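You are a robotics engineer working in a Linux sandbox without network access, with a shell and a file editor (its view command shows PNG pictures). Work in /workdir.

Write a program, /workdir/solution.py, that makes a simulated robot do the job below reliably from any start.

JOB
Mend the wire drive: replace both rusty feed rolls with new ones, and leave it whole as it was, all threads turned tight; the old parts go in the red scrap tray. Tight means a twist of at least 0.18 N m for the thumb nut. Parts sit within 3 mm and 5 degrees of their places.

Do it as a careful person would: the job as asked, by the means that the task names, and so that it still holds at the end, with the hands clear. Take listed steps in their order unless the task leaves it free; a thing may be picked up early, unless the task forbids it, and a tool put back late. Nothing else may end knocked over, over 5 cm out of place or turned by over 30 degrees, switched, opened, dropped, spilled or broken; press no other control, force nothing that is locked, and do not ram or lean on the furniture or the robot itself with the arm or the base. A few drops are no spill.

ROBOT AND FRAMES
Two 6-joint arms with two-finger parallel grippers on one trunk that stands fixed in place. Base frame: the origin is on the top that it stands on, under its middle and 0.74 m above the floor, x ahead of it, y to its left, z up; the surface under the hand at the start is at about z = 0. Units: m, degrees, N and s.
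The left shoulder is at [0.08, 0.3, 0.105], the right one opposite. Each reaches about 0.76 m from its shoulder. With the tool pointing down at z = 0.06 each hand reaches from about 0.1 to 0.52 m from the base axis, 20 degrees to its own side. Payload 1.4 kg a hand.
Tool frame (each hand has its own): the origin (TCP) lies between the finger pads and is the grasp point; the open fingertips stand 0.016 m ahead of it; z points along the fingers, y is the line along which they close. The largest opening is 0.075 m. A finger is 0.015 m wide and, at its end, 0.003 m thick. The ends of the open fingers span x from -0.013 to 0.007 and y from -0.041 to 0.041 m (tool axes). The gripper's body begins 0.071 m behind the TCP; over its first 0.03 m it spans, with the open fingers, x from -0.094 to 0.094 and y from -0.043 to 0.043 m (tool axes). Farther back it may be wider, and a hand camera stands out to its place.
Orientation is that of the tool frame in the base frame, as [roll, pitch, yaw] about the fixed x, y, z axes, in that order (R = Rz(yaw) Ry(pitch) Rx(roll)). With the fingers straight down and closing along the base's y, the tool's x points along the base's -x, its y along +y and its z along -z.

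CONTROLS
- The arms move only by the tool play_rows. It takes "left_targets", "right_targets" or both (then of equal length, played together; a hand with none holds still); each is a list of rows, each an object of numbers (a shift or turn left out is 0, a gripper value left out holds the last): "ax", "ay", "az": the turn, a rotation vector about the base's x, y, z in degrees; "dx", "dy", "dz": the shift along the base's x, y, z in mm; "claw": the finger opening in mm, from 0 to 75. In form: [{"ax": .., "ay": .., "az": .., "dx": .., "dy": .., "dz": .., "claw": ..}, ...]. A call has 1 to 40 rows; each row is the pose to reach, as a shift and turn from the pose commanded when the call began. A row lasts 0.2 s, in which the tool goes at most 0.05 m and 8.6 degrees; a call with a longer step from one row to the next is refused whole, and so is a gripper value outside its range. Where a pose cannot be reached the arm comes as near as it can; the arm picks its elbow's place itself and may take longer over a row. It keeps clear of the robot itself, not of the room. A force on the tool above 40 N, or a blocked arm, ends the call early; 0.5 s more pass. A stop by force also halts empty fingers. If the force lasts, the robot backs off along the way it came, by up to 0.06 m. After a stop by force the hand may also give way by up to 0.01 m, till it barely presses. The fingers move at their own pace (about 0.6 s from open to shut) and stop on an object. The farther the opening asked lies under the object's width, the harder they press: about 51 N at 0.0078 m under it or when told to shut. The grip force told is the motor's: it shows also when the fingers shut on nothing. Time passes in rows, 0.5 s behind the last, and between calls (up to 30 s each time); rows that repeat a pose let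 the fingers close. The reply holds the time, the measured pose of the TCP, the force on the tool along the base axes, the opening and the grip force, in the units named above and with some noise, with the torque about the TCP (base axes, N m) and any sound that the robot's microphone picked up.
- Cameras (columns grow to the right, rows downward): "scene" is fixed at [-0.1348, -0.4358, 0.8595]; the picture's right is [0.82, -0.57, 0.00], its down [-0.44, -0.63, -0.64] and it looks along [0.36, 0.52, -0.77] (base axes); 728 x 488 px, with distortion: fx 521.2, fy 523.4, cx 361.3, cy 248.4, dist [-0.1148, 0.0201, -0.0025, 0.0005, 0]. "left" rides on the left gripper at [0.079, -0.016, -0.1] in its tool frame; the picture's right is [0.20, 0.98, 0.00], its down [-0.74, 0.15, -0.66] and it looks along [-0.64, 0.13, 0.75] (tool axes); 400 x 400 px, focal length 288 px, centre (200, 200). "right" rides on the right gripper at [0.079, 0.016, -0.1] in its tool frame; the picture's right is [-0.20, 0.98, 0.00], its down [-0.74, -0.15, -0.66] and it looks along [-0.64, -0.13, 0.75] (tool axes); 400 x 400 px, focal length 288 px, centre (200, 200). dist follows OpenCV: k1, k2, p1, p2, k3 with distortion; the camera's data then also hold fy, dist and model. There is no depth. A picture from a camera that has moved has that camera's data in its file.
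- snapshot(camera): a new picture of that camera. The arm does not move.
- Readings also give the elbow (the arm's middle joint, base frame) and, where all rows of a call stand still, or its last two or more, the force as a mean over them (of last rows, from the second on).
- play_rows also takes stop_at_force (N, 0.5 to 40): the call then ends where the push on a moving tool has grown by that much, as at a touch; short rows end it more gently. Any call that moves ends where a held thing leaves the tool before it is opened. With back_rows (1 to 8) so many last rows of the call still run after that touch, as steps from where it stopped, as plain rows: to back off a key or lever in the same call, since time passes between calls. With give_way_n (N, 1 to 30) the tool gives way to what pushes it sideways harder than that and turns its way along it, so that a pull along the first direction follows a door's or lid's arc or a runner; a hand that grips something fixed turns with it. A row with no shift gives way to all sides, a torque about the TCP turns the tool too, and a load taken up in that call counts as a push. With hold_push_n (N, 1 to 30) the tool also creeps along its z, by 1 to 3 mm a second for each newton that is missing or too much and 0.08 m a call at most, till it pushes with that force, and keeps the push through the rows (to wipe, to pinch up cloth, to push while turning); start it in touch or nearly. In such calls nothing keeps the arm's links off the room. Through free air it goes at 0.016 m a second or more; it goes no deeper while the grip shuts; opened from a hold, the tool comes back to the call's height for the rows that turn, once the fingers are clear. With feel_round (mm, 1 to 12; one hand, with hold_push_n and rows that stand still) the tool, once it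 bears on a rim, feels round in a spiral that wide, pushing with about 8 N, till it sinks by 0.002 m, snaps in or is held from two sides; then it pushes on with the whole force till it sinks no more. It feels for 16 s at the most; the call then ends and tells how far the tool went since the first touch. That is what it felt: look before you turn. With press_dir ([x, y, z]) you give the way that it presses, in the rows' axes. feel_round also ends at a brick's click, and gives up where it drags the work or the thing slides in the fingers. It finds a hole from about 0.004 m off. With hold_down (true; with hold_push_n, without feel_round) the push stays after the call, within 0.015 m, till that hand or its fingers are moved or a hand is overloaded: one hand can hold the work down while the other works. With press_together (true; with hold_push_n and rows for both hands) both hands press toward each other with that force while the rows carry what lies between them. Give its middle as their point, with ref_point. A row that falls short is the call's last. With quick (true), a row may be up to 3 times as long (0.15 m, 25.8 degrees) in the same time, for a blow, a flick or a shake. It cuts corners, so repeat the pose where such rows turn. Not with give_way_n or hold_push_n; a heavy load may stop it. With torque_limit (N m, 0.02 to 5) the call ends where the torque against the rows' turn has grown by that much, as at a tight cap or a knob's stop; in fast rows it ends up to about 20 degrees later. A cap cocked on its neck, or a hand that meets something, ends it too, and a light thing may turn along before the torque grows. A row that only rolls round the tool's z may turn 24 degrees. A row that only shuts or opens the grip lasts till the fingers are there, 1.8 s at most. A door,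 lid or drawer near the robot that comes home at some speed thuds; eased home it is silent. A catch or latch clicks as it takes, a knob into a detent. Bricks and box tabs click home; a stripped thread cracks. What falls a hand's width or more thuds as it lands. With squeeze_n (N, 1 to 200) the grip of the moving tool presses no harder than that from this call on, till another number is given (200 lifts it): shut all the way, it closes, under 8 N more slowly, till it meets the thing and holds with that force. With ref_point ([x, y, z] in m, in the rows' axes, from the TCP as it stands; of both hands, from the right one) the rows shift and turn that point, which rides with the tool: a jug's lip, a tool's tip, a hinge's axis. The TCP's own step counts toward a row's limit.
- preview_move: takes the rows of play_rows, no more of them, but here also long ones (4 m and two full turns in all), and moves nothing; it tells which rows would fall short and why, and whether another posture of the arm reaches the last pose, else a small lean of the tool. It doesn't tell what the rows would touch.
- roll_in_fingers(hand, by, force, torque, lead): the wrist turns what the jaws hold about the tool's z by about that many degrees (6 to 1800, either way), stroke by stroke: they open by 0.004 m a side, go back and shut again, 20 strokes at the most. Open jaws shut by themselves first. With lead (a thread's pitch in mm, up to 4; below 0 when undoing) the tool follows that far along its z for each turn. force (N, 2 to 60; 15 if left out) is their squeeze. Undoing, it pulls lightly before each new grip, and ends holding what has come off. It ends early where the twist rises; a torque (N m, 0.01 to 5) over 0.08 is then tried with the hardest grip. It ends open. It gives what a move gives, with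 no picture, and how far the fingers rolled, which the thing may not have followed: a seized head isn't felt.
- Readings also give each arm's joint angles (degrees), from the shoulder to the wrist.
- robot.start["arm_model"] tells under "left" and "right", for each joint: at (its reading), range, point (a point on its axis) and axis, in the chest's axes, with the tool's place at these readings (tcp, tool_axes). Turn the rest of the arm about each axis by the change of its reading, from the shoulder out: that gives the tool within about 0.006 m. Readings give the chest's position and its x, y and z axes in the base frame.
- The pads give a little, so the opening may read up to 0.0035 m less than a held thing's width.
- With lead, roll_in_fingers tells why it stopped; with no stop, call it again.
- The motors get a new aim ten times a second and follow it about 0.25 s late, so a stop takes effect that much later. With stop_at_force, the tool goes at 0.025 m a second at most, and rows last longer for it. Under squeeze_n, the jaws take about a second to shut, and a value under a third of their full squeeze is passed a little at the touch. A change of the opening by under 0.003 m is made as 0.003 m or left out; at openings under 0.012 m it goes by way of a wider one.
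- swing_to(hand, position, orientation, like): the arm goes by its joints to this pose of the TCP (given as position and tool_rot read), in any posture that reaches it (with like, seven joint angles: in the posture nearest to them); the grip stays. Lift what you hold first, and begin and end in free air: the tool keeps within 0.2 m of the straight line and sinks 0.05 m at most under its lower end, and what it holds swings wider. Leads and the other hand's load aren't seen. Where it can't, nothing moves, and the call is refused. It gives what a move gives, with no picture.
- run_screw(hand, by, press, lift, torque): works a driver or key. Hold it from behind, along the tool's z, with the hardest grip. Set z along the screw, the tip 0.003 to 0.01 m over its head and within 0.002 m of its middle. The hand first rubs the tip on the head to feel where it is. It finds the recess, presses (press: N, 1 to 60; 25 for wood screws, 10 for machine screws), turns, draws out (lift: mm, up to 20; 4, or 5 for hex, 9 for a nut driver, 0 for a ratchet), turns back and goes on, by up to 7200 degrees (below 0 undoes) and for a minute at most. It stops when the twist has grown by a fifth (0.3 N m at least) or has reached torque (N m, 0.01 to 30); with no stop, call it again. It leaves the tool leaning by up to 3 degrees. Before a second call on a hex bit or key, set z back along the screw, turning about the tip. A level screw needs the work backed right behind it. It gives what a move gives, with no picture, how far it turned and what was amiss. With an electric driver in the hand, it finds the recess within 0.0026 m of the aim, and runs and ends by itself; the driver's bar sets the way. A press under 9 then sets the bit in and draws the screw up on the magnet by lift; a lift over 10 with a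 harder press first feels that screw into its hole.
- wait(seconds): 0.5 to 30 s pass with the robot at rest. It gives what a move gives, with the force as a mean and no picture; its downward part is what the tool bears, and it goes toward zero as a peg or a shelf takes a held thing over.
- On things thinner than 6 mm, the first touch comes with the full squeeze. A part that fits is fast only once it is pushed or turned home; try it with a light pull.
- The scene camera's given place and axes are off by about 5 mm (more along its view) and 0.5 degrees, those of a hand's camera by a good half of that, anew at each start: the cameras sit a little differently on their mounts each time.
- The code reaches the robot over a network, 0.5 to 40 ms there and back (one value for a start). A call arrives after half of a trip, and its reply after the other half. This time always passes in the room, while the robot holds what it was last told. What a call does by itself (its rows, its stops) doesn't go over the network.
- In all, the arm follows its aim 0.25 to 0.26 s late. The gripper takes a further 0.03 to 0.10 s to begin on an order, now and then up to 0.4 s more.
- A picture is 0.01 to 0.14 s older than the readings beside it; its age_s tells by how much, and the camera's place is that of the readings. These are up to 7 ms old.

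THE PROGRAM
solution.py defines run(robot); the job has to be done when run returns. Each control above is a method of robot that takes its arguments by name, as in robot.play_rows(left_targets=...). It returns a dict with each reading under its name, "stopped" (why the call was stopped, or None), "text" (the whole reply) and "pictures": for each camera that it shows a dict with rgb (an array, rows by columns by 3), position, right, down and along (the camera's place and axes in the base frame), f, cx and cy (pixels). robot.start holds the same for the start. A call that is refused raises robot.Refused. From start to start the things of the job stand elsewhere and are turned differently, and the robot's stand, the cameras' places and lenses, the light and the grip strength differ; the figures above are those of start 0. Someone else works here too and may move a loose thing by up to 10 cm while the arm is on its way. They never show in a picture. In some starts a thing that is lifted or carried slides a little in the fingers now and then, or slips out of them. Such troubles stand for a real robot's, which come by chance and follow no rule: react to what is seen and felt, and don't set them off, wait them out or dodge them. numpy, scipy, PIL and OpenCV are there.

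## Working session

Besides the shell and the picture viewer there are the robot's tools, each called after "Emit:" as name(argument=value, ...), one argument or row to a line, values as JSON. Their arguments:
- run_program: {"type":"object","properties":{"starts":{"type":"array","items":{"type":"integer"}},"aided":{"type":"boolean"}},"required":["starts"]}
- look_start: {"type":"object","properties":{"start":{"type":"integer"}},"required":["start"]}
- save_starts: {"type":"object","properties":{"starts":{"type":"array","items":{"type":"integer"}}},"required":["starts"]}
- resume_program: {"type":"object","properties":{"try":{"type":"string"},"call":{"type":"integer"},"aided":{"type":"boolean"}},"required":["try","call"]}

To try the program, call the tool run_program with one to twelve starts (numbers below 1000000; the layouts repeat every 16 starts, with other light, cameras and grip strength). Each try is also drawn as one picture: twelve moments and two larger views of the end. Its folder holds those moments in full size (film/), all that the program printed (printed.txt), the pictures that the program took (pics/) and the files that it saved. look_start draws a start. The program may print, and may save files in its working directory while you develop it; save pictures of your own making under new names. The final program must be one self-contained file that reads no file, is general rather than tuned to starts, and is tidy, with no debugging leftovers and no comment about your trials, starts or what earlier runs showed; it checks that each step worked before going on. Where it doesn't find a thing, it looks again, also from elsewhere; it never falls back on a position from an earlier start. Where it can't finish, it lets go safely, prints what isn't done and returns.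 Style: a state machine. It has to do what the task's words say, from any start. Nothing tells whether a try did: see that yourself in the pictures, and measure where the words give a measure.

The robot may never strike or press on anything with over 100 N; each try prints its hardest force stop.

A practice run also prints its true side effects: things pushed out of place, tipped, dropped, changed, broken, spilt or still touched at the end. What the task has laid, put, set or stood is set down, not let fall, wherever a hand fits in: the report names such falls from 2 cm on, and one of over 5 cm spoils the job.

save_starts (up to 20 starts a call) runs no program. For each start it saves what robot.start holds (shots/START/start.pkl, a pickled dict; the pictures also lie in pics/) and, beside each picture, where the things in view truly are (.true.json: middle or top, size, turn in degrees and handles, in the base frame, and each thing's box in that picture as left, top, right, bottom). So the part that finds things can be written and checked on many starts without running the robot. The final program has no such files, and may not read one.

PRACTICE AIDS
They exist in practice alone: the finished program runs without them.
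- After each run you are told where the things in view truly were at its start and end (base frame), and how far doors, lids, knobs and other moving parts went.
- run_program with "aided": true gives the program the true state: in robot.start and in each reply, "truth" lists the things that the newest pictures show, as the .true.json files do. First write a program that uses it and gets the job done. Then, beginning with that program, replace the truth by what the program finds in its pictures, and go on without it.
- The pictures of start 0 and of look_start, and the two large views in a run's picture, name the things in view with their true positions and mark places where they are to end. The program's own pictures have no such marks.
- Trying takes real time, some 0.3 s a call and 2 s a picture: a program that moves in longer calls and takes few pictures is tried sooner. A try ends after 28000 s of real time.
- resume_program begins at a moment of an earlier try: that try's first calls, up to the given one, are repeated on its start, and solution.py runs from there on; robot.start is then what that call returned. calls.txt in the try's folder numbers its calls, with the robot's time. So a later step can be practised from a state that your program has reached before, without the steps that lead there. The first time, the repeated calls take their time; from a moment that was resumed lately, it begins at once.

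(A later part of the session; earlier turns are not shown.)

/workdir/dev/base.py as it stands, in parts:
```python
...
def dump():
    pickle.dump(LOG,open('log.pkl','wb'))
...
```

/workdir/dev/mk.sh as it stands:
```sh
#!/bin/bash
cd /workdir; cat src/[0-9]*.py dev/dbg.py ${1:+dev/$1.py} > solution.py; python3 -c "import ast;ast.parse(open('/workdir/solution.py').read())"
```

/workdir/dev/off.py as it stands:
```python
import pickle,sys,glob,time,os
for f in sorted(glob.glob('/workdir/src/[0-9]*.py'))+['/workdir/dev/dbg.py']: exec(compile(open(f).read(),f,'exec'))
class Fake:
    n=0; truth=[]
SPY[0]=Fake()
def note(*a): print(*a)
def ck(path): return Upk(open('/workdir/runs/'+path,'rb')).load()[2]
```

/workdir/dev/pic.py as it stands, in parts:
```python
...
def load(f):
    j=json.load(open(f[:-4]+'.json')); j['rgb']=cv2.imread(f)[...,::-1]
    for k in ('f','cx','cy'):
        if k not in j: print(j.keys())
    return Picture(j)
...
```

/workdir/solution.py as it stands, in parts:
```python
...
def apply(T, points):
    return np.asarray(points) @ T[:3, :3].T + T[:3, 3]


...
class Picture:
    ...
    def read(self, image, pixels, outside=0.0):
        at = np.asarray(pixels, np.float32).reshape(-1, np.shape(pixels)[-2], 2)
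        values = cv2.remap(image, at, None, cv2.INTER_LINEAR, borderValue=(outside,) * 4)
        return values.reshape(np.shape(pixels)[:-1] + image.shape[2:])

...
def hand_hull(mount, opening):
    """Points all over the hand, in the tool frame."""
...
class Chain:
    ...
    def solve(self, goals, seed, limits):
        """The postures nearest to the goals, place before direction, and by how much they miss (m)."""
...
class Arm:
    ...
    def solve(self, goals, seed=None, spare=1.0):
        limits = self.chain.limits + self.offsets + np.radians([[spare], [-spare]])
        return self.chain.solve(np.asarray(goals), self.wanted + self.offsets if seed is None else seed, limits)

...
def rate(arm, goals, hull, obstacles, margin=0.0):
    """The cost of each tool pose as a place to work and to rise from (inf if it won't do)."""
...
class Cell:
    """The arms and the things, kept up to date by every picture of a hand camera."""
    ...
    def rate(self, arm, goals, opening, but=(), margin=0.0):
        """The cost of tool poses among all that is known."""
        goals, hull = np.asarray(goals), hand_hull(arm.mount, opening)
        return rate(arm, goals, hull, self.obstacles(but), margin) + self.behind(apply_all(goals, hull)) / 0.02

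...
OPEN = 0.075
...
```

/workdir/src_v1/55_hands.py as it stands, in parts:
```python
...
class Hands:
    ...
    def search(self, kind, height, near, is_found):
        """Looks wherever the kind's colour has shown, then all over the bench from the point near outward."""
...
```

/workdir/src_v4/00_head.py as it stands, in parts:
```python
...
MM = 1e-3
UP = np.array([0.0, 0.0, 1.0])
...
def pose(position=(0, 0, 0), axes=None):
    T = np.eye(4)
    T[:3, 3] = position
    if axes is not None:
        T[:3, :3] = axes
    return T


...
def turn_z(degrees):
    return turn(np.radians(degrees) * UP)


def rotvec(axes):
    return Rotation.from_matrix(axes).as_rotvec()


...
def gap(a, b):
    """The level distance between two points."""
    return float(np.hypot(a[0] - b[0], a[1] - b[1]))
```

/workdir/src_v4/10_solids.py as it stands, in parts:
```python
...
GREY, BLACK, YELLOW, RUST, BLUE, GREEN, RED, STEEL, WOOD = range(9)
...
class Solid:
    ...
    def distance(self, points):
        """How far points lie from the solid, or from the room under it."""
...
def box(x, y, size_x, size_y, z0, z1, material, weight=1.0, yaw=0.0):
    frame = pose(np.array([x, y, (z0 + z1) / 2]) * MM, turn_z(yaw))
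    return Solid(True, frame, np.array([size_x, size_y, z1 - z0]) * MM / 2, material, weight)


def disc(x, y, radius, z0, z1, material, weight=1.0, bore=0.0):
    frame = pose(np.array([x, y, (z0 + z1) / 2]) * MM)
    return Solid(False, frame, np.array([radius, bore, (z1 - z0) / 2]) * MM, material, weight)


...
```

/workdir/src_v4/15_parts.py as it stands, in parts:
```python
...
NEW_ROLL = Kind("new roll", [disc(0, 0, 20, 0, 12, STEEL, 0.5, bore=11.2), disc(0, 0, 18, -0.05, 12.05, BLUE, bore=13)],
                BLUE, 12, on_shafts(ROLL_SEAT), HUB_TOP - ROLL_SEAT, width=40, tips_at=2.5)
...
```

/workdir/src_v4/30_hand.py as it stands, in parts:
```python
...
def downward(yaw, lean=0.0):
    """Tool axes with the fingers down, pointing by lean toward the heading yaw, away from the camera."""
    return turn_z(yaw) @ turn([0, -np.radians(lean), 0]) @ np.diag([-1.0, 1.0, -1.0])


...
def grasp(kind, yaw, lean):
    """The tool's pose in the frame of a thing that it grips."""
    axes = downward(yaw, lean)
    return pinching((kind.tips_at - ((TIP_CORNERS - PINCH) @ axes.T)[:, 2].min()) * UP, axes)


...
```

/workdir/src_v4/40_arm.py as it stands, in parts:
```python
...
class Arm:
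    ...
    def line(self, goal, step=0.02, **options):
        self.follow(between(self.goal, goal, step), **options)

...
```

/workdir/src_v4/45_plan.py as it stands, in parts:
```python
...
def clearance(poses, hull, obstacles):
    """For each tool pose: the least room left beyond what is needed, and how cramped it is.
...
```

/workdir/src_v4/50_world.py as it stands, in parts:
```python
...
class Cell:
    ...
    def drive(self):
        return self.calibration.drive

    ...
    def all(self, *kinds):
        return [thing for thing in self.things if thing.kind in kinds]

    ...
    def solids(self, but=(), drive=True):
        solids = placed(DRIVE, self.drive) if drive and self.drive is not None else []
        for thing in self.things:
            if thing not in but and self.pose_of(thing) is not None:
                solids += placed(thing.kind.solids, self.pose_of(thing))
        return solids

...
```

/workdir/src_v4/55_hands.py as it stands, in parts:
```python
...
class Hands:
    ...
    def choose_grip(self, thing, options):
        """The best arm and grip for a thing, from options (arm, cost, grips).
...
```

View /workdir/dev/m.png

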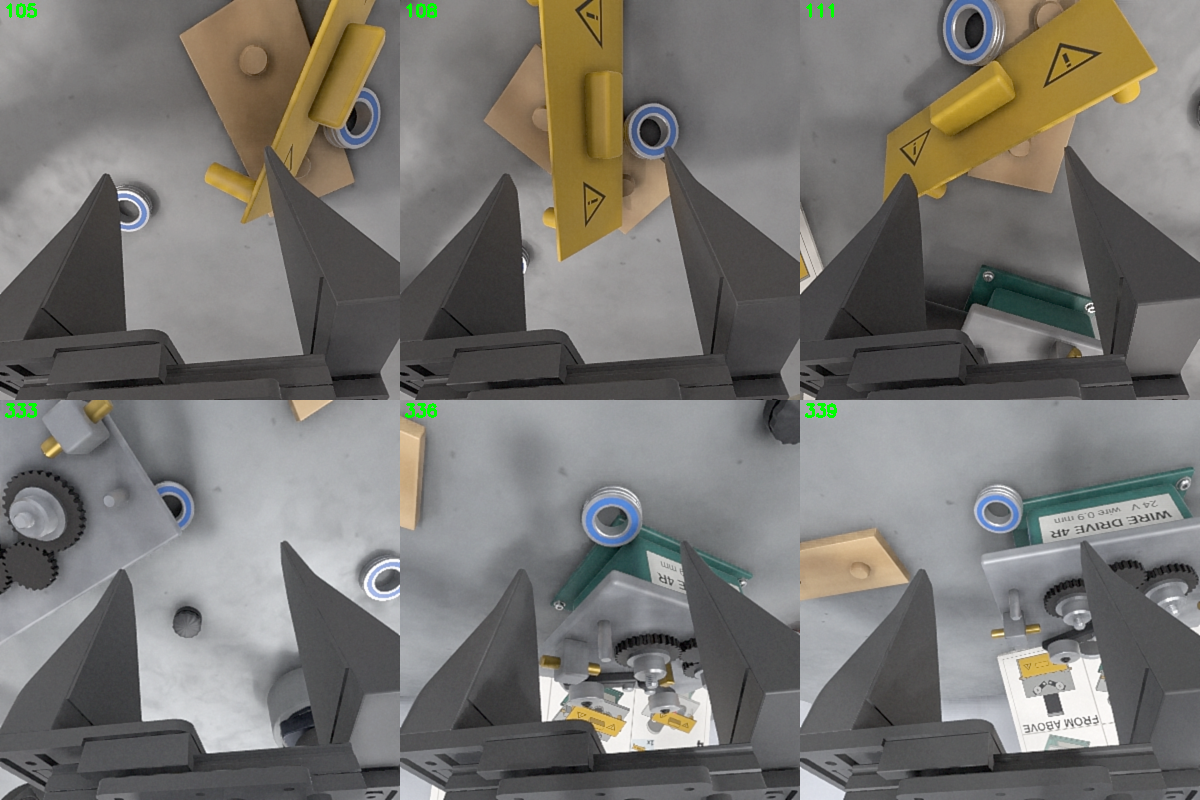

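```bash
cd /workdir && cat > dev/x8.py <<'E'
def experiment(job):
    arm=job.cell.arms[0]; out=[]; r=job.robot.r
    print(np.degrees(arm.chain.limits).round())
    job.hands.working=arm
    arm.line(pose(arm.foot+[0.28,0.05,0.2],downward(10,10)))
    for head,z,lean,yaw in itertools.product((0,60,-60),(0.015,0.05,0.1,0.18),(-25,0,20,40),range(-100,101,25)):
        goals=[pose(arm.foot+turn_z(head)@[rr,0,z],downward(head+yaw,lean)) for rr in np.linspace(0.25,0.055,40)]
        rows=[]
        for T in goals:
            move=np.r_[(T[:3,3]-arm.aim[:3,3])/MM,np.degrees(rotvec(T[:3,:3]@arm.aim[:3,:3].T))]
            rows.append(dict(zip(("dx","dy","dz","ax","ay","az"),move.tolist())))
        try: t=r.preview_move(left_targets=rows)['text']
        except r.Refused as e: t='REF '+str(e)
        out.append((head,z,lean,yaw,t))
    pickle.dump(out,open('prev.pkl','wb'))
    for o in out[::60]: print(o)
E
dev/mk.sh x8
```

```text
(no output)
```

Emit:
run_program(
  starts=[0],
  aided=true,
)

```text
start 0: the program ran to its end; ended at 8 s after 433 calls; force stops 0; side effects: none; picture: runs/034_start0/film.png
truly, at the start (base frame, m): new feed roll middle [0.147, -0.223, 0.006], turned -41.0 degrees; new feed roll middle [0.163, -0.049, 0.006], turned 6.0 degrees; roll guard middle [0.238, 0.0, 0.111], turned -90.0 degrees; scrap top [0.32, 0.3, 0.004], turned -90.0 degrees; red scrap tray middle [0.32, 0.3, 0.015], turned -90.0 degrees; peg board middle [0.25, -0.27, 0.01], turned -90.0 degrees; leaflet middle [0.625, 0.11, 0.133], turned -100.0 degrees
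truly, at the end (base frame, m): new feed roll middle [0.147, -0.223, 0.006], turned -41.0 degrees; new feed roll middle [0.163, -0.049, 0.006], turned 6.0 degrees; roll guard middle [0.238, 0.0, 0.111], turned -90.0 degrees; scrap top [0.32, 0.3, 0.004], turned -90.0 degrees; peg board middle [0.25, -0.27, 0.01], turned -90.0 degrees; red scrap tray middle [0.32, 0.3, 0.015], turned -90.0 degrees; leaflet middle [0.625, 0.11, 0.133], turned -100.0 degrees
[[-148.  -88.   34.  -88.    2. -118.]
 [ 173.  118.  175.   88.  178.  118.]]
(0, 0.015, -25, -100, "left hand would fall short: row 28, 29, 30, 31, 32, 33, 34, 35, 36, 37, 38, 39, 40 (row 28: the arm would meet the robot's body; short by 0.008 m and 0.0 degrees; no clear posture reaches the last pose from here)")
(0, 0.05, 20, 50, "left hand would fall short: row 26, 27, 28, 29, 30, 31, 32, 33, 34, 35, 36, 37, 38, 39, 40 (row 26: the arm would meet the robot's body; short by 0.003 m and 0.0 degrees; no clear posture reaches the last pose from here)")
(0, 0.18, 0, -25, 'left hand would fall short: row 12, 13, 14, 15, 16, 17, 18, 19, 20, 21, 22, 23, 24, 25, 26, 27, 28, 29, 30, 31, 32, 33, 34, 35, 36, 37, 38, 39, 40 (row 12: joint 4 at its end (1 is at the shoulder); short by 0.006 m and 0.0 degrees; no clear posture reaches the last pose from here)')
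(60, 0.05, -25, -100, "left hand would fall short: row 24, 25, 26, 27, 28, 29, 30, 31, 32, 33, 34, 35, 36, 37, 38, 39, 40 (row 24: the arm would meet the robot's body; short by 0.003 m and 0.0 degrees; no clear posture reaches the last pose from here)")
(60, 0.1, 20, 50, "left hand would fall short: row 31, 32, 33, 34, 35, 36, 37, 38, 39, 40 (row 31: the arm would meet the robot's body; short by 0.005 m and 0.0 degrees; no clear posture reaches the last pose from here)")
(-60, 0.015, 0, -25, "left hand would fall short: row 20, 21, 22, 23, 24, 25, 26, 27, 28, 29, 30, 31, 32, 33, 34, 35, 36, 37, 38, 39, 40 (row 20: the arm would meet the robot's body; short by 0.008 m and 0.0 degrees; no clear posture reaches the last pose from here)")
(-60, 0.1, -25, -100, "left hand would fall short: row 29, 30, 31, 32, 33, 34, 35, 36, 37, 38, 39, 40 (row 29: the arm would meet the robot's body; short by 0.007 m and 0.0 degrees; no clear posture reaches the last pose from here)")
(-60, 0.18, 20, 50, 'left hand would fall short: row 26, 27, 28, 29, 30, 31, 32, 33, 34, 35, 36, 37, 38, 39, 40 (row 26: joint 4 at its end (1 is at the shoulder); short by 0.004 m and 0.0 degrees; no clear posture reaches the last pose from here; it does with the tool turned by [-23.0, -17.0, -7.0] degrees about the base axes)')
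```

```bash
cd /workdir && cp dev/solution_clean_033.py solution.py && cat > dev/t20.py <<'E'
exec(open('/workdir/dev/off.py').read())
job=ck('034_start0/ck_0.pkl') if os.path.exists('/workdir/runs/034_start0/ck_0.pkl') else None
if job is None:
    class R: start=pickle.load(open('/workdir/shots/0/start.pkl','rb'))
    cell=Cell(R)
else: cell=job.cell
arm=cell.arms[0]
out=pickle.load(open('/workdir/runs/034_start0/prev.pkl','rb'))
rs=np.linspace(0.25,0.055,40); hull=hand_hull(arm.mount,OPEN)
res={}
for head,z,lean,yaw,t in out:
    m=re.search(r"\(row (\d+): the arm would meet",t)
    if not m: continue
    k=int(m.group(1))-1
    goals=np.array([pose(arm.foot+turn_z(head)@[rr,0,z],downward(head+yaw,lean)) for rr in rs])
    c=rate(arm,goals,hull,cell.furniture)
    ok=np.flatnonzero(np.isfinite(c)); mine=ok.max()+1 if len(ok) else 0
    P=apply(goals[k],hull); d=np.linalg.norm((P-arm.foot)[:,:2],axis=1); j=d.argmin()
    q=arm.solve(goals[k:k+1],arm.chain.home)[0][0]
    if head==0: print(head,z,lean,yaw,'theirs r=%.0f mine r=%.0f'%(rs[k]*1e3,rs[min(mine,39)]*1e3),'near %.0f at z %.0f'%(d[j]*1e3,P[j,2]*1e3),np.degrees(q).round(), 'cost %.1f'%c[k]) if mine>k else None
    res[head,z,lean,yaw]=(rs[k]-rs[min(mine,39)])
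v=np.array(list(res.values())); print(len(v),np.percentile(v*1e3,[0,10,50,90,100]))
E
python3 dev/t20.py; sed -n 1,117p src/10_solids.py | grep -n "def disc" -A6
```

```text
0 0.015 40 -50 theirs r=150 mine r=140 near 68 at z 60 [-29. -36. 157.  50.  51. -75.] cost 3.8
0 0.015 40 25 theirs r=170 mine r=160 near 67 at z 161 [ 17. -49. 163.  34. 115.  34.] cost 5.8
0 0.05 0 -100 theirs r=130 mine r=125 near 59 at z 102 [ 20. -32. 144.  67.  90. -80.] cost 4.8
0 0.05 0 50 theirs r=105 mine r=95 near 63 at z 102 [-14. -30. 144.  66.  90.  36.] cost 3.1
0 0.05 0 100 theirs r=130 mine r=125 near 59 at z 102 [-19. -32. 144.  67.  90.  81.] cost 4.8
0 0.05 20 -50 theirs r=125 mine r=120 near 59 at z 108 [ -6. -40. 147.  62.  74. -54.] cost 4.9
0 0.05 20 50 theirs r=125 mine r=120 near 59 at z 108 [  6. -40. 147.  62. 106.  54.] cost 4.9
0 0.1 0 50 theirs r=100 mine r=90 near 59 at z 152 [-15. -32. 133.  79.  90.  35.] cost 2.9
291 [-70. -30.  -5.  25. 110.]
92:def disc(x, y, radius, z0, z1, material, weight=1.0, bore=0.0):
93-    frame = pose(np.array([x, y, (z0 + z1) / 2]) * MM)
94-    return Solid(False, frame, np.array([radius, bore, (z1 - z0) / 2]) * MM, material, weight)
95-
96-
97-def rod(middle, axes, radius, length, material, weight=1.0):
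98-    return Solid(False, pose(np.array(middle) * MM, axes), np.array([radius, 0, length / 2]) * MM,
```

```bash
cd /workdir && sed -i 's/    if head==0: print/    if head!=0 and rs[k]-rs[min(mine,39)]>0.012: print/' dev/t20.py && python3 dev/t20.py; for r in 030_start130 028_start114 032_start164 032_start171; do n=$(grep -h "TXT.*out of reach\|TXT.*blocked" runs/$r/notes.txt | head -5 | cut -c1-230); echo "$r"; echo "$n"; for k in $(echo "$n" | cut -d' ' -f1); do grep "^$k " runs/$r/moves.txt | cut -c1-200; done; done
```

```text
60 0.015 -25 25 theirs r=115 mine r=100 near 71 at z 141 [-72.   6. 135.  63.  85.  12.] cost 1.7
60 0.015 -25 50 theirs r=135 mine r=90 near 98 at z 3 [-82.   6. 134.  62.  79.  25.] cost 0.5
60 0.015 -25 75 theirs r=150 mine r=110 near 93 at z 59 [-91.   2. 139.  58.  73.  41.] cost 0.7
60 0.015 -25 100 theirs r=170 mine r=130 near 98 at z 56 [-96.  -5. 145.  52.  68.  62.] cost 1.2
60 0.015 0 -100 theirs r=150 mine r=130 near 79 at z 67 [-43. -24. 149.  55.  90. -83.] cost 1.9
60 0.015 0 50 theirs r=145 mine r=100 near 97 at z 67 [-71. -16. 144.  52.  90.  39.] cost 1.0
60 0.015 0 75 theirs r=150 mine r=125 near 82 at z 67 [-75. -19. 146.  53.  90.  60.] cost 1.4
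60 0.015 0 100 theirs r=160 mine r=130 near 88 at z 67 [-76. -21. 147.  54.  90.  84.] cost 1.5
60 0.015 20 -100 theirs r=150 mine r=130 near 78 at z 93 [ -66.  -21.  146.   61.   71. -107.] cost 1.9
60 0.015 20 -75 theirs r=150 mine r=130 near 76 at z 73 [-66. -26. 149.  54.  70. -80.] cost 2.0
60 0.015 20 50 theirs r=155 mine r=120 near 88 at z 73 [-55. -30. 151.  47. 106.  53.] cost 1.7
60 0.015 20 75 theirs r=145 mine r=130 near 71 at z 73 [-54. -28. 150.  55. 110.  81.] cost 2.4
60 0.015 20 100 theirs r=155 mine r=130 near 83 at z 93 [-54. -20. 145.  60. 109. 107.] cost 1.7
60 0.015 40 -75 theirs r=170 mine r=130 near 95 at z 60 [ -85.  -14.  146.   57.   51. -103.] cost 1.6
60 0.015 40 -50 theirs r=170 mine r=140 near 88 at z 60 [-85. -31. 155.  43.  52. -70.] cost 2.5
60 0.015 40 -25 theirs r=250 mine r=205 near 101 at z 46 [-70. -22. 154.  14.  69. -28.] cost 2.1
60 0.015 40 50 theirs r=165 mine r=140 near 83 at z 60 [-35. -33. 156.  45. 128.  71.] cost 2.7
60 0.015 40 75 theirs r=145 mine r=130 near 71 at z 51 [-31. -19. 149.  62. 129. 108.] cost 2.8
60 0.05 -25 -75 theirs r=125 mine r=110 near 70 at z 94 [-25.  -7. 138.  69. 106. -38.] cost 1.4
60 0.05 -25 25 theirs r=125 mine r=95 near 81 at z 176 [-72.   4. 128.  73.  84.  12.] cost 0.7
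60 0.05 -25 50 theirs r=135 mine r=90 near 98 at z 38 [-82.   2. 130.  71.  79.  25.] cost 0.4
60 0.05 -25 75 theirs r=140 mine r=110 near 84 at z 94 [-92.  -5. 136.  68.  73.  40.] cost 0.7
60 0.05 -25 100 theirs r=155 mine r=125 near 83 at z 110 [-99. -13. 142.  63.  68.  59.] cost 1.1
60 0.05 0 50 theirs r=135 mine r=95 near 88 at z 102 [-72. -22. 139.  63.  90.  38.] cost 0.8
60 0.05 0 100 theirs r=140 mine r=125 near 69 at z 102 [-78. -29. 143.  66.  90.  82.] cost 2.1
60 0.05 20 50 theirs r=135 mine r=120 near 69 at z 108 [-55. -38. 146.  60. 106.  54.] cost 2.2
-60 0.015 -25 -100 theirs r=170 mine r=130 near 98 at z 56 [ 96.  -5. 145.  52. 112. -62.] cost 1.6
-60 0.015 -25 -75 theirs r=155 mine r=110 near 98 at z 59 [ 90.   3. 138.  58. 107. -42.] cost 2.3
-60 0.015 -25 -50 theirs r=135 mine r=110 near 79 at z 141 [ 82.   6. 134.  62. 101. -25.] cost 1.1
-60 0.015 0 -100 theirs r=165 mine r=130 near 93 at z 67 [ 75. -20. 146.  53.  90. -85.] cost 1.4
-60 0.015 0 -75 theirs r=150 mine r=125 near 82 at z 67 [ 75. -19. 146.  53.  90. -60.] cost 1.4
-60 0.015 0 -50 theirs r=150 mine r=115 near 84 at z 140 [ 71. -15. 143.  52.  90. -39.] cost 1.5
-60 0.015 0 100 theirs r=150 mine r=130 near 79 at z 67 [ 43. -24. 149.  55.  90.  83.] cost 1.9
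-60 0.015 20 -100 theirs r=155 mine r=130 near 83 at z 93 [  54.  -20.  145.   60.   71. -106.] cost 1.7
-60 0.015 20 -75 theirs r=150 mine r=130 near 76 at z 73 [ 54. -26. 149.  54.  70. -80.] cost 2.0
-60 0.015 20 -50 theirs r=160 mine r=120 near 91 at z 110 [ 55. -28. 150.  46.  74. -53.] cost 1.8
-60 0.015 20 75 theirs r=155 mine r=130 near 81 at z 73 [ 66. -25. 148.  53. 110.  80.] cost 1.7
-60 0.015 20 100 theirs r=155 mine r=130 near 83 at z 93 [ 66. -20. 145.  60. 109. 107.] cost 2.4
-60 0.015 40 -75 theirs r=150 mine r=130 near 75 at z 51 [  32.  -18.  148.   61.   51. -107.] cost 2.3
-60 0.015 40 -50 theirs r=170 mine r=140 near 88 at z 60 [ 35. -31. 155.  43.  52. -70.] cost 2.5
-60 0.015 40 0 theirs r=250 mine r=220 near 92 at z 46 [ 60. -26. 157.   9.  90.  -0.] cost 2.6
-60 0.015 40 25 theirs r=215 mine r=160 near 99 at z 46 [ 72. -33. 159.  20. 113.  30.] cost 2.8
-60 0.015 40 75 theirs r=240 mine r=130 near 163 at z 60 [ 78.  -1. 134.  49. 130.  94.] cost inf
-60 0.05 -25 -100 theirs r=160 mine r=125 near 88 at z 110 [ 98. -12. 141.  63. 112. -60.] cost 1.2
-60 0.05 -25 -75 theirs r=140 mine r=110 near 84 at z 94 [ 92.  -4. 136.  68. 107. -40.] cost 1.3
-60 0.05 -25 -50 theirs r=135 mine r=110 near 79 at z 176 [ 82.   2. 130.  71. 101. -25.] cost 0.9
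-60 0.05 -25 -25 theirs r=130 mine r=115 near 68 at z 176 [ 71.   5. 127.  73.  96. -12.] cost 1.6
-60 0.05 -25 75 theirs r=130 mine r=110 near 75 at z 94 [ 26.  -6. 137.  68.  74.  38.] cost 1.0
-60 0.05 0 -100 theirs r=145 mine r=125 near 74 at z 102 [ 78. -28. 143.  65.  90. -82.] cost 1.6
-60 0.05 0 -75 theirs r=140 mine r=125 near 73 at z 102 [ 76. -24. 141.  64.  90. -59.] cost 1.4
-60 0.05 0 -50 theirs r=135 mine r=115 near 74 at z 175 [ 72. -22. 139.  63.  90. -38.] cost 1.8
-60 0.05 0 100 theirs r=140 mine r=125 near 69 at z 102 [ 42. -29. 143.  66.  90.  82.] cost 2.1
-60 0.05 20 -100 theirs r=140 mine r=125 near 68 at z 128 [  54.  -26.  141.   71.   71. -107.] cost 2.3
-60 0.05 20 -50 theirs r=140 mine r=120 near 73 at z 108 [ 55. -36. 145.  59.  74. -54.] cost 1.9
-60 0.05 20 100 theirs r=140 mine r=125 near 68 at z 128 [ 66. -26. 141.  71. 109. 107.] cost 2.3
291 [-70. -30.  -5.  25. 110.]
030_start130
#389 TXT ["right hand out of reach, approached as far as the arm can: row 2 (row 2: the arm would meet the robot's body; short by 0.007 m and 0.0 degrees)"]
#389 r 2 rows to [ -1.    0.6 -14.4  -0.3  -0.2  -0. ] | p [94.1 77.6 30.6] j [ 91.1  44.6  67.2  78.5  95.7 -34.4] w 54.1 F [0.4, -1.2, 0.5] M [-0.01, 0.04, 0.0]
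028_start114
#318 TXT ["right hand out of reach, approached as far as the arm can: row 2 (row 2: the arm would meet the robot's body; short by 0.005 m and 0.0 degrees)"]
#318 r 2 rows to [ -0.9   0.4 -14.1  -0.3  -0.   -0. ] | p [93.5 78.3 26.8] j [ 92.8  42.1  72.5  74.4  97.7 -42.9] w 54.0 F [0.8, -0.4, 0.3] M [-0.01, -0.01, -0.01]
032_start164
#325 TXT ["stopped in row 7 (left hand): the arm was blocked (arm near the robot's body); the commanded pose is now the measured one"]
#346 TXT ["left hand out of reach, approached as far as the arm can: row 3 (row 3: the arm would meet the robot's body; short by 0.004 m and 0.0 degrees)"]
#380 TXT ["left hand out of reach, approached as far as the arm can: row 5 (row 5: the arm would meet the robot's body; short by 0.003 m and 0.0 degrees)"]
#403 TXT ["left hand out of reach, approached as far as the arm can: row 2 (row 2: the arm would meet the robot's body; short by 0.004 m and 0.0 degrees)"]
#325 l 12 rows to [  3.   -1.6  22.1  29.1   9.3 -30.1  75. ] | p [121.7 421.9  67.6] j [-90.4  -2.9 129.9  73.7  75.5  29.6] w 75.0 F [0.5, -0.8, -0.3] M [0.04, 0.05, -0.02]
#346 l 3 rows to [  0.6  -0.4 -19.6   0.1   0.3   0. ] | p [122.4 426.7  23.9] j [-56.5 -27.4 147.4  57.4  81.7 -74.4] w 54.1 F [2.3, 0.3, 1.9] M [-0.03, 0.03, 0.02]
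#380 l 5 rows to [  1.7   4.4 -87.3  -7.8   8.9  -0. ] | p [123.9 426.   41.7] j [-68.6 -29.9 144.4  64.7 100.3  91.2] w 54.1 F [-1.4, 1.2, 0.6] M [-0.06, -0.05, -0.04]
#403 l 2 rows to [ -0.7   0.1 -15.8  -0.1  -0.    0. ] | p [124.8 426.5  26. ] j [ -55.5  -27.4  146.9   62.6   81.6 -101.4] w 54.1 F [-0.9, 0.4, 1.3] M [-0.04, 0.06, -0.03]
032_start171
#380 TXT ['left hand out of reach, approached as far as the arm can: row 1 (row 1: joint 4 at its end (1 is at the shoulder); short by 0.004 m and 0.0 degrees)']
#456 TXT ['left hand out of reach, approached as far as the arm can: row 1 (row 1: joint 4 at its end (1 is at the shoulder); short by 0.003 m and 1.0 degrees)']
#775 TXT ['left hand out of reach, approached as far as the arm can: row 1 (row 1: joint 4 at its end (1 is at the shoulder); short by 0.005 m and 0.0 degrees)']
#380 l 1 rows to [ 1.1  1.   1.7 -0.   0.1 -0. ] | p [435.7 546.6  36.7] j [-29.5  58.8  37.7  85.1  94.6 -22. ] w 53.9 F [3.3, 2.1, -1.1] M [0.1, -0.24, 0.02]
#456 l 1 rows to [-2.  -0.8  1.9 -0.3  0.6  0.1] | p [442.6 546.2  35.7] j [-28.8  59.4  36.7  84.9  94.3 -26.4] w 53.9 F [-0.9, -1.0, -2.1] M [0.19, -0.37, -0.02]
#775 l 1 rows to [ 1.9  0.8  3.   0.2 -0.2 -0.2] | p [436.7 545.9  32.9] j [-29.1  59.4  37.5  85.   95.4 -21.4] w 53.9 F [3.0, 1.3, -0.1] M [0.17, -0.29, -0.03]
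```

```bash
cd /workdir && cat > dev/t21.py <<'E'
exec(open('/workdir/dev/off.py').read())
class R: start=pickle.load(open('/workdir/shots/0/start.pkl','rb'))
cell=Cell(R); arm=cell.arms[0]
out=pickle.load(open('/workdir/runs/034_start0/prev.pkl','rb'))
rs=np.linspace(0.25,0.055,40); hull=hand_hull(arm.mount,OPEN)
S=[]
for head,z,lean,yaw,t in out:
    m=re.search(r"\(row (\d+): the arm would meet",t)
    if not m: continue
    k=int(m.group(1))-1
    goals=np.array([pose(arm.foot+turn_z(head)@[rr,0,z],downward(head+yaw,lean)) for rr in rs])
    if apply(goals[0],hull)[:,2].min()<-0.002: continue
    S.append((k,goals,(head,z,lean,yaw)))
print(len(S),arm.foot)
fx,fy=arm.foot[:2]/MM
def ev(sol):
    v=[]
    for k,goals,_ in S:
        ok=clearance(goals,hull,sol)[0]>0
        mine=np.argmin(ok) if not ok.all() else 39
        v.append((mine-k)*5)
    return np.array(v)
for r in (50,58,64):
  for hx,hy,h in ((0,0,0),(36,100,20),(45,105,30),(45,105,45),(50,110,40),(50,110,55),(45,105,60)):
    v=ev([disc(fx,fy,r,0,350,BLACK)]+([box(fx,fy,2*hx,2*hy,0,h,BLACK)] if hx else []))
    print(r,hx,hy,h,np.percentile(v,[0,10,50,90,97,100]),(v>0).sum())
E
python3 dev/t21.py; grep -n "def box" -A4 src/10_solids.py; python3 - <<'E'
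import cv2
im=cv2.imread('/workdir/runs/033_start187/film/11_1126s.png'); print(im.shape)
cv2.imwrite('/workdir/dev/m.png',cv2.resize(im,None,fx=1.5,fy=1.5))
E
```

```text
291 [0.1 0.3 0. ]
50 0 0 0 [-70. -25.  -5.  25.  40. 110.] 86
50 36 100 20 [-70. -25.  -5.  15.  30. 110.] 79
50 45 105 30 [-70. -30.  -5.  10.  25.  85.] 60
50 45 105 45 [-70. -30. -10.   0.  10.  50.] 27
50 50 110 40 [-70. -35. -15.   0.  10.  55.] 20
50 50 110 55 [-90. -40. -15.   0.   5.  45.] 15
50 45 105 60 [-85. -40. -15.   0.   5.  50.] 16
58 0 0 0 [-80.  -35.  -15.   20.   31.5 100. ] 60
58 36 100 20 [-80.  -35.  -15.   10.   21.5 100. ] 53
58 45 105 30 [-80. -35. -15.   5.  15.  85.] 35
58 45 105 45 [-80. -35. -15.  -5.   5.  50.] 11
58 50 110 40 [-80. -40. -20.  -5.   0.  55.] 5
58 50 110 55 [-90.  -45.  -20.  -10.   -3.5  45. ] 1
58 45 105 60 [-85. -45. -20.  -5.   0.  50.] 1
64 0 0 0 [-90. -45. -20.  10.  25.  95.] 45
64 36 100 20 [-90. -45. -20.  10.  20.  95.] 42
64 45 105 30 [-90.  -45.  -20.    0.   11.5  85. ] 26
64 45 105 45 [-90.  -45.  -20.   -5.    1.5  50. ] 9
64 50 110 40 [-90.  -45.  -20.  -10.   -3.5  55. ] 4
64 50 110 55 [-90. -45. -25. -10.  -5.  45.] 1
64 45 105 60 [-90. -50. -25. -10.  -5.  50.] 1
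87:def box(x, y, size_x, size_y, z0, z1, material, weight=1.0, yaw=0.0):
88-    frame = pose(np.array([x, y, (z0 + z1) / 2]) * MM, turn_z(yaw))
89-    return Solid(True, frame, np.array([size_x, size_y, z1 - z0]) * MM / 2, material, weight)
90-
91-
(400, 640, 3)
```

View /workdir/dev/m.png

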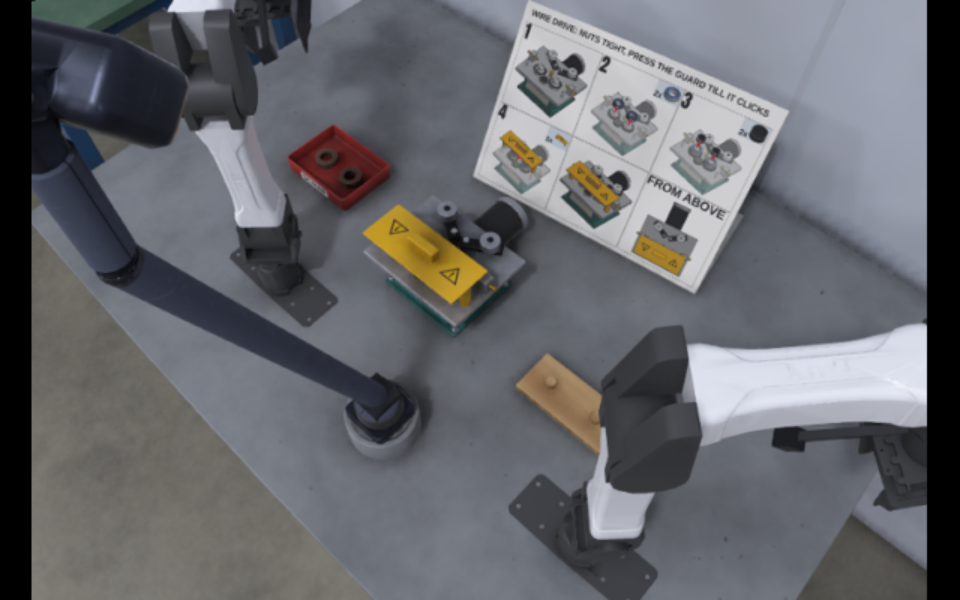

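```bash
cd /workdir && cat > dev/t22.py <<'E'
exec(open('/workdir/dev/off.py').read())
def note(*a): pass
run=sys.argv[1]
n=[l.split()[0][1:] for l in open('/workdir/runs/%s/notes.txt'%run) if 'STATE ROLL_ON' in l][0]
job=ck('%s/ck_%s.pkl'%(run,n)); cell,hands=job.cell,job.hands
roll=cell.all(NEW_ROLL)[0]; cell.all(NEW_ROLL)[1].T=None
print(cell.drive[:3,3]/MM)
t=time.time()
for x in np.arange(0.60,-0.021,-0.02):
    s=''
    for y in np.arange(0.66,-0.661,-0.02):
        roll.T=pose([x,y,0]); roll.tried=[]
        pts=apply(roll.T,NEW_ROLL.hull)+3*MM*UP
        if min(q.distance(pts).min() for q in cell.solids([roll])+cell.furniture)<0 or min(q.distance(np.array([x,y,0.008])) for q in cell.solids([roll])+cell.furniture)<0: s+='#'; continue
        c='X'
        for leans,yaws in (((0,20,40),range(0,360,45)),((-30,-20,-10,0,10,20,30,40),range(0,360,10))):
            arm,grip=hands.choose_grip(roll,[(arm,0,[grasp(NEW_ROLL,yaw,lean) for yaw in yaws for lean in leans]) for arm in cell.arms if gap(arm.foot,roll.T[:3,3])<0.62])
            if arm: c='.'; break
        s+=c
    print('%4.0f'%(x*1e3),s,flush=True)
print(time.time()-t)
E
export OMP_NUM_THREADS=1 OPENBLAS_NUM_THREADS=1; (python3 dev/t22.py 032_start164 > dev/o1.txt 2>&1 &) ; python3 dev/t22.py 032_start166 > dev/o2.txt 2>&1; sleep 5; cat dev/o1.txt dev/o2.txt
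```

```text
[237.3  45.2   0.6]
 600 XXXX............................................................XXX
 580 XX...............................................................XX
 560 X..................................................................
 540 ...................................................................
 520 ...................................................................
 500 ...................................................................
 480 ...................................................................
 460 ...................................................................
 440 ...................................................................
 420 .......###...................#####.................................
 400 .......###...................#####.................................
 380 .......###..########........X#####.................................
 360 ...........#########......###########..............................
 340 ......#....##.#.###.......###########..............................
 320 .....###.....######.......###########..............................
 300 ....X##XX....######..###..###########.....#######..................
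 280 ....XX#XX...########.###.############....#########.................
 260 ....####X...########.###.############....#########.................
 240 ....#####.................###########....#########.................
 220 ....#####.................###########....#########.................
 200 ....X##XX.................###########....#########.................
 180 ....X##XX.................###......................................
 160 .....##............................................................
 140 .....##........................................XX..................
 120 ................X###X.........................####X................
 100 ...............X#####X.......................######X...............
  80 ...............#######X.....................X#######...............
  60 ...............#######X.........###.........X#######...............
  40 ...............#######X........#####........X#######...............
  20 ...............X######........#######........X#####X...............
  -0 ...............XX####X........#######.........X###XX...............
 -20 ..................XX..........#######..............................
59.161680459976196
[ 276.  -111.2   -0.1]
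 600 XXX............................................................XXXX
 580 XX...............................................................XX
 560 ..................................................................X
 540 ...................................................................
 520 ...................................................................
 500 ...................................................................
 480 ......................................X............................
 460 .....................................#####.........................
 440 .....................................#####.........................
 420 ....................#########.......X#####.........................
 400 ....................#########.....##########..........##...........
 380 ....................#########....############........####..........
 360 ....................#########....############........####..........
 340 ...................##########....############....#.XXX###..........
 320 ...................##########....############...#########X.........
 300 ....................#########....############...#########X.........
 280 .................................############...#########XX........
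 260 .................................############...##########X........
 240 .................................############...##########.........
 220 ...................................#########..........#####........
 200 .......................................................##..........
 180 ...................................................................
 160 ..................................###.......................###....
 140 ..................XX..............###.......................###....
 120 ................X####.............###.........XX#XX.........###....
 100 ...............X######.......................X#####X...............
  80 ...............#######X......................#######...............
  60 ...............#######X.........###..........#######X..............
  40 ...............X######X........#####.........#######X..............
  20 ...............X######........#######........#######...............
  -0 ................X###X.........#######........X#####X...............
 -20 ..............................#######..........XXXXX...............
54.59708023071289
```

```bash
cd /workdir && sed -n 1,117p src/10_solids.py; cat src/25_fallen.py
```

```text
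# ---------------------------------------------------------------------------
# Solid models
# ---------------------------------------------------------------------------

GREY, BLACK, YELLOW, RUST, BLUE, GREEN, RED, STEEL, WOOD = range(9)
# Look of each material beside the grey bench: log brightness, redness, yellowness.
LOOKS = np.array([[0.0, 0.0, 0.0], [-1.2, 0.0, 0.0], [-0.05, 0.27, 1.3], [-0.6, 0.29, 0.31], [-0.1, -0.4, -0.65],
                  [-0.9, -0.56, -0.21], [-0.35, 0.92, 0.52], [0.1, 0.0, 0.0], [0.1, 0.23, 0.44]])
# Of the coloured materials: the least chroma, the hue, and how far that may stray (degrees).
TINTS = {YELLOW: (0.58, 82, 14), RUST: (0.23, 47, 9), BLUE: (0.25, -122, 18), GREEN: (0.25, -159, 16),
         RED: (0.6, 29.5, 10), WOOD: (0.29, 62.5, 7)}
ALONG_X = turn([0, np.pi / 2, 0])
ALONG_Y = turn([np.pi / 2, 0, 0])


class Solid:
    """A box, or a tube about its own z.  Sizes are half sizes; of a tube: radius, bore, length."""

    def __init__(self, is_box, frame, size, material, weight):
        self.is_box, self.frame, self.size = is_box, frame, np.asarray(size, float)
        self.material, self.weight = material, weight

    def moved(self, T, weight=1.0):
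        return Solid(self.is_box, T @ self.frame, self.size, self.material, self.weight * weight)

    def hit(self, origin, rays):
        """How far each ray goes till it meets the solid (inf if it misses), and the face met."""
        o = (origin - self.frame[:3, 3]) @ self.frame[:3, :3]
        d = rays @ self.frame[:3, :3]
        d = np.where(np.abs(d) < 1e-9, 1e-9, d)
        slab_in = (-np.sign(d) * self.size - o) / d
        slab_out = (np.sign(d) * self.size - o) / d
        if self.is_box:
            near = slab_in.max(1)
            return np.where((near < slab_out.min(1)) & (near > 0), near, np.inf), slab_in.argmax(1)
        a, b, c = (u[..., 0] * v[..., 0] + u[..., 1] * v[..., 1] for u, v in ((d, d), (d, o), (o, o)))
        root = b * b - a * (c - self.size[0] ** 2)
        half = np.sqrt(np.maximum(root, 0))
        near = np.maximum((-b - half) / a, slab_in[:, 2])
        far = np.minimum((-b + half) / a, slab_out[:, 2])
        face = np.where(near > slab_in[:, 2], 0, 2)
        if self.size[1] > 0:
            in_bore = a * near ** 2 + 2 * b * near + c < self.size[1] ** 2
            wall = (-b + np.sqrt(np.maximum(b * b - a * (c - self.size[1] ** 2), 0))) / a
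            near, face = np.where(in_bore, wall, near), np.where(in_bore, 1, face)
        return np.where((root > 0) & (near < far) & (near > 0), near, np.inf), face

    def distance(self, points):
        """How far points lie from the solid, or from the room under it."""
        points = np.maximum(points, [-np.inf, -np.inf, self.frame[2, 3]])
        p = np.abs((points - self.frame[:3, 3]) @ self.frame[:3, :3])
        if self.is_box:
            out = p - self.size
        else:
            out = np.stack([np.hypot(p[..., 0], p[..., 1]), p[..., 2]], -1) - self.size[::2]
        return np.linalg.norm(np.maximum(out, 0), axis=-1) + np.minimum(out.max(-1), 0)

    def outline(self, eye, step):
        """Points along the edges and contours, their tangents, and which edge each lies on."""
        lines, circles = [], []
        if self.is_box:
            for i in range(3):
                for s, t in ((1, 1), (1, -1), (-1, 1), (-1, -1)):
                    middle = np.roll([0.0, s, t], i) * self.size
                    lines.append((middle, np.eye(3)[i], self.size[i]))
        else:
            radius, bore, length = self.size
            circles = [(r, z) for r in (radius, bore) if r > 0 for z in (length, -length)]
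            o = (eye - self.frame[:3, 3]) @ self.frame[:3, :3]
            if np.hypot(o[0], o[1]) > radius:
                spread = np.arccos(radius / np.hypot(o[0], o[1]))
                for a in np.arctan2(o[1], o[0]) + np.array([spread, -spread]):
                    lines.append((radius * np.array([np.cos(a), np.sin(a), 0]), UP, length))
        points, tangents = [np.zeros((0, 3))], [np.zeros((0, 3))]
        for middle, along, length in lines:
            n = int(2 * length / step)
            points.append(middle + np.outer((np.arange(n) - (n - 1) / 2) * step, along))
            tangents.append(np.tile(along, (n, 1)))
        for r, z in circles:
            a = np.linspace(0, 2 * np.pi, max(10, int(2 * np.pi * r / step)), endpoint=False)
            points.append(np.c_[r * np.cos(a), r * np.sin(a), np.full(len(a), z)])
            tangents.append(np.c_[-np.sin(a), np.cos(a), np.zeros(len(a))])
        edge = np.concatenate([np.full(len(p), i) for i, p in enumerate(points)])
        return apply(self.frame, np.vstack(points)), np.vstack(tangents) @ self.frame[:3, :3].T, edge


def box(x, y, size_x, size_y, z0, z1, material, weight=1.0, yaw=0.0):
    frame = pose(np.array([x, y, (z0 + z1) / 2]) * MM, turn_z(yaw))
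    return Solid(True, frame, np.array([size_x, size_y, z1 - z0]) * MM / 2, material, weight)


def disc(x, y, radius, z0, z1, material, weight=1.0, bore=0.0):
    frame = pose(np.array([x, y, (z0 + z1) / 2]) * MM)
    return Solid(False, frame, np.array([radius, bore, (z1 - z0) / 2]) * MM, material, weight)


def rod(middle, axes, radius, length, material, weight=1.0):
    return Solid(False, pose(np.array(middle) * MM, axes), np.array([radius, 0, length / 2]) * MM,
                 material, weight)


def placed(solids, T, weight=1.0):
    """The solids at pose T; with weight 0 they only hide what lies behind them."""
    return [s.moved(T, weight) for s in solids]


def cast(solids, origin, rays):
    """For each ray the depth, the index of the solid met (-1 for none) and its face."""
    depth = np.full(len(rays), np.inf)
    index, face = np.full(len(rays), -1), np.zeros(len(rays), int)
    for i, solid in enumerate(solids):
        d, f = solid.hit(origin, rays)
        nearer = d < depth
        depth[nearer], index[nearer], face[nearer] = d[nearer], i, f[nearer]
    return depth, index, face


# ---------------------------------------------------------------------------
# Things that have fallen, and may lie any way up
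# ---------------------------------------------------------------------------

class Sight:
    """The pixels of a picture that have a kind's colour and belong to none of the known solids."""

    def __init__(self, picture, camera, kind, known):
        self.picture, self.camera, self.kind, self.known = picture, camera, kind, known
        pixels = np.stack(np.meshgrid(*(np.arange(0, n, 2) for n in picture.size)), -1)
        self.rays = unit(picture.rays(pixels)) @ camera[:3, :3].T
        self.depth, index, _ = cast(known + [BENCH], camera[:3, 3], self.rays)
        alike = np.isin(index, [i for i, s in enumerate(known) if s.material == kind.colour])
        self.counts = picture.free[::2, ::2] & ~ndimage.binary_dilation(alike.reshape(pixels.shape[:2]))
        self.shown = (picture.share(kind.colour)[::2, ::2] > 0.5) & self.counts

    def blobs(self):
        """The middles of the nearby patches that are about as large as the thing."""
        kind = self.kind
        whole = ndimage.binary_opening(ndimage.binary_closing(self.shown, iterations=2))
        labels, count = ndimage.label(ndimage.binary_dilation(whole))
        for label in range(1, count + 1):
            on = ((labels == label) & self.shown).ravel()
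            ray = unit(self.rays[on].sum(0))
            if ray[2] < -0.3:
                depth = np.percentile(self.depth[on], 30) + kind.top / 2 / ray[2]
                area = on.sum() * (2 * depth / self.picture.focal[0] / kind.radius) ** 2
                if depth < 0.45 and kind.patch[0] < area < kind.patch[1]:
                    yield self.camera[:3, 3] + depth * ray

    def overlap(self, poses, point):
        """For each pose near the point: the areas of the meet and of the union of its outline and the patch."""
        kind, eye = self.kind, self.camera[:3, 3]
        aside = np.linalg.norm(np.cross(self.rays, point - eye), axis=1)
        near = np.flatnonzero(self.counts.ravel() & (aside < 1.3 * kind.radius + 0.012))
        near = np.random.default_rng(0).permutation(near)[:600]
        origins = np.einsum("ni,nij->nj", eye - poses[:, :3, 3], poses[:, :3, :3])
        depth, index, _ = cast(kind.solids, np.repeat(origins, len(near), 0),
                               (self.rays[near] @ poses[:, :3, :3]).reshape(-1, 3))
        coloured = np.array([s.material == kind.colour for s in kind.solids] + [False])[index]
        drawn = np.where(coloured, depth, np.inf).reshape(len(poses), -1) < self.depth[near] + 8 * MM
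        shown = self.shown.ravel()[near]
        return np.array([(drawn & shown).sum(1), (drawn | shown).sum(1) + 1])

    def nut_marks(self, T):
        """How plainly the groove round a nut at T and the hole under it show (below 0 if they are not there)."""
        picture, eye = self.picture, self.camera[:3, 3]
        radial = turn(np.outer(np.radians(range(0, 360, 10)), UP))[:, 0]
        bright, total = picture.look[..., 0].copy(), 0.0
        for mark, normal, besides in ((14.2 * radial + 8.3 * UP, radial, (3 * UP, -3 * UP)),
                                      (1.0 * radial, -UP, (6 * radial, 9 * radial))):
            points = apply(T, mark * MM)
            facing = (unit(eye - points) * (normal @ T[:3, :3].T)).sum(1)
            pixels = [picture.project(apply(inv(self.camera) @ T, (mark + d) * MM)) for d in (0, *besides)]
            seen = (facing > 0.2) & picture.shows(pixels[0]) & (cast(self.known, eye, points - eye)[0] > 0.97)
            darker = (np.minimum(*(picture.read(bright, p) for p in pixels[1:]))
                      - picture.read(cv2.erode(bright, np.ones((2, 2))), pixels[0] + 0.5))
            total += np.mean(seen * (np.clip(darker / 0.25, 0, 1) - 0.4))
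        return total


def match_outlines(sights, kind, point):
    """The pose near a point whose outline best matches the patches of all sights, by a random search."""
    random = np.random.default_rng(0)
    size = 0.005 + 0.1 * kind.radius

    def poses(middles, axes):
        T = np.tile(np.eye(4), (len(middles), 1, 1))
        T[:, :3, :3], T[:, :3, 3] = axes, middles - axes @ kind.middle
        return T

    def score(middles, axes):
        meet, union = sum(sight.overlap(poses(middles, axes), point) for sight in sights)
        return meet / union

    middles, axes = point + random.normal(0, size, (600, 3)), Rotation.random(600, 0).as_matrix()
    best = np.argsort(-score(middles, axes))
    for step, kept in zip(np.geomspace(1, 0.1, 16), [24] * 6 + [12] * 4 + [6] * 6):
        moves = random.normal(0, step, (240, 6)) * random.random((240, 1))
        moves[:kept] = 0
        parents = np.resize(best[:kept], 240)
        middles, axes = middles[parents] + size * moves[:, :3], turn(0.5 * moves[:, 3:]) @ axes[parents]
        scores = score(middles, axes)
        best = scores.reshape(-1, kept).argmax(0) * kept + np.arange(kept)
        best = best[np.argsort(-scores[best])]
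    return poses(middles, axes)[best[0]]


def recognise(sights, kind, point, studs):
    """The pose of a thing near a point, or None if the sights don't show one there.

    A nut's outline tells little, so each way that it could lie is tried against its marks.
    """
    guesses = [match_outlines(sights, kind, point)]
    point = apply(guesses[0], kind.middle)
    if kind is NUT:
        ways = [(90, yaw) for yaw in range(0, 180, 15)] + [(45, yaw) for yaw in range(0, 360, 45)]
        if min(gap(point, stud) for stud in studs) < 6 * MM:
            ways = []
        guesses = [pose(point, turn_z(yaw) @ turn([0, np.radians(tilt), 0])) @ pose(-kind.middle)
                   for tilt, yaw in [(0, 0)] + ways]
    options = []
    for guess in guesses:
        cov = spread(5, 3 if kind is NUT else 6, pose(kind.middle))
        fits = [fit_among(s.picture, s.camera, kind.solids, guess, cov, s.known) for s in sights]
        poses = [s.camera @ fit.T for s, fit in zip(sights, fits)]
        meet, union = sum(s.overlap(T[None], point) for s, T in zip(sights, poses))[:, 0]
        counts = np.array([fit.count for fit in fits]) + 1e-6
        score = meet / union + np.average([fit.agreement for fit in fits], weights=counts)
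        for flip in (np.eye(4), pose(2 * kind.middle, turn([np.pi, 0, 0])))[:1 if kind is GUARD else 2]:
            T = poses[counts.argmax()] @ flip
            if kind is NUT:
                marks = np.mean([s.nut_marks(seen @ flip) for s, seen in zip(sights, poses)])
                options.append((score + 1.5 * marks - 0.1 * (20 < tilt_of(guess) < 70), meet / union, T))
            else:
                options.append((score + 0.01 * T[2, 2], meet / union, T))
    score, overlap, T = max(options, key=lambda option: option[0])
    note("recognise", kind.name, " | ".join("%.2f %.2f t%.0f h%.0f" % (o[0], o[1], tilt_of(o[2]), heading(o[2][:3, 2])) for o in sorted(options, key=lambda o: -o[0])[:3]), against_truth(None, kind, T))  # DBG
    return T if score > 1.15 and overlap > 0.48 else None
```

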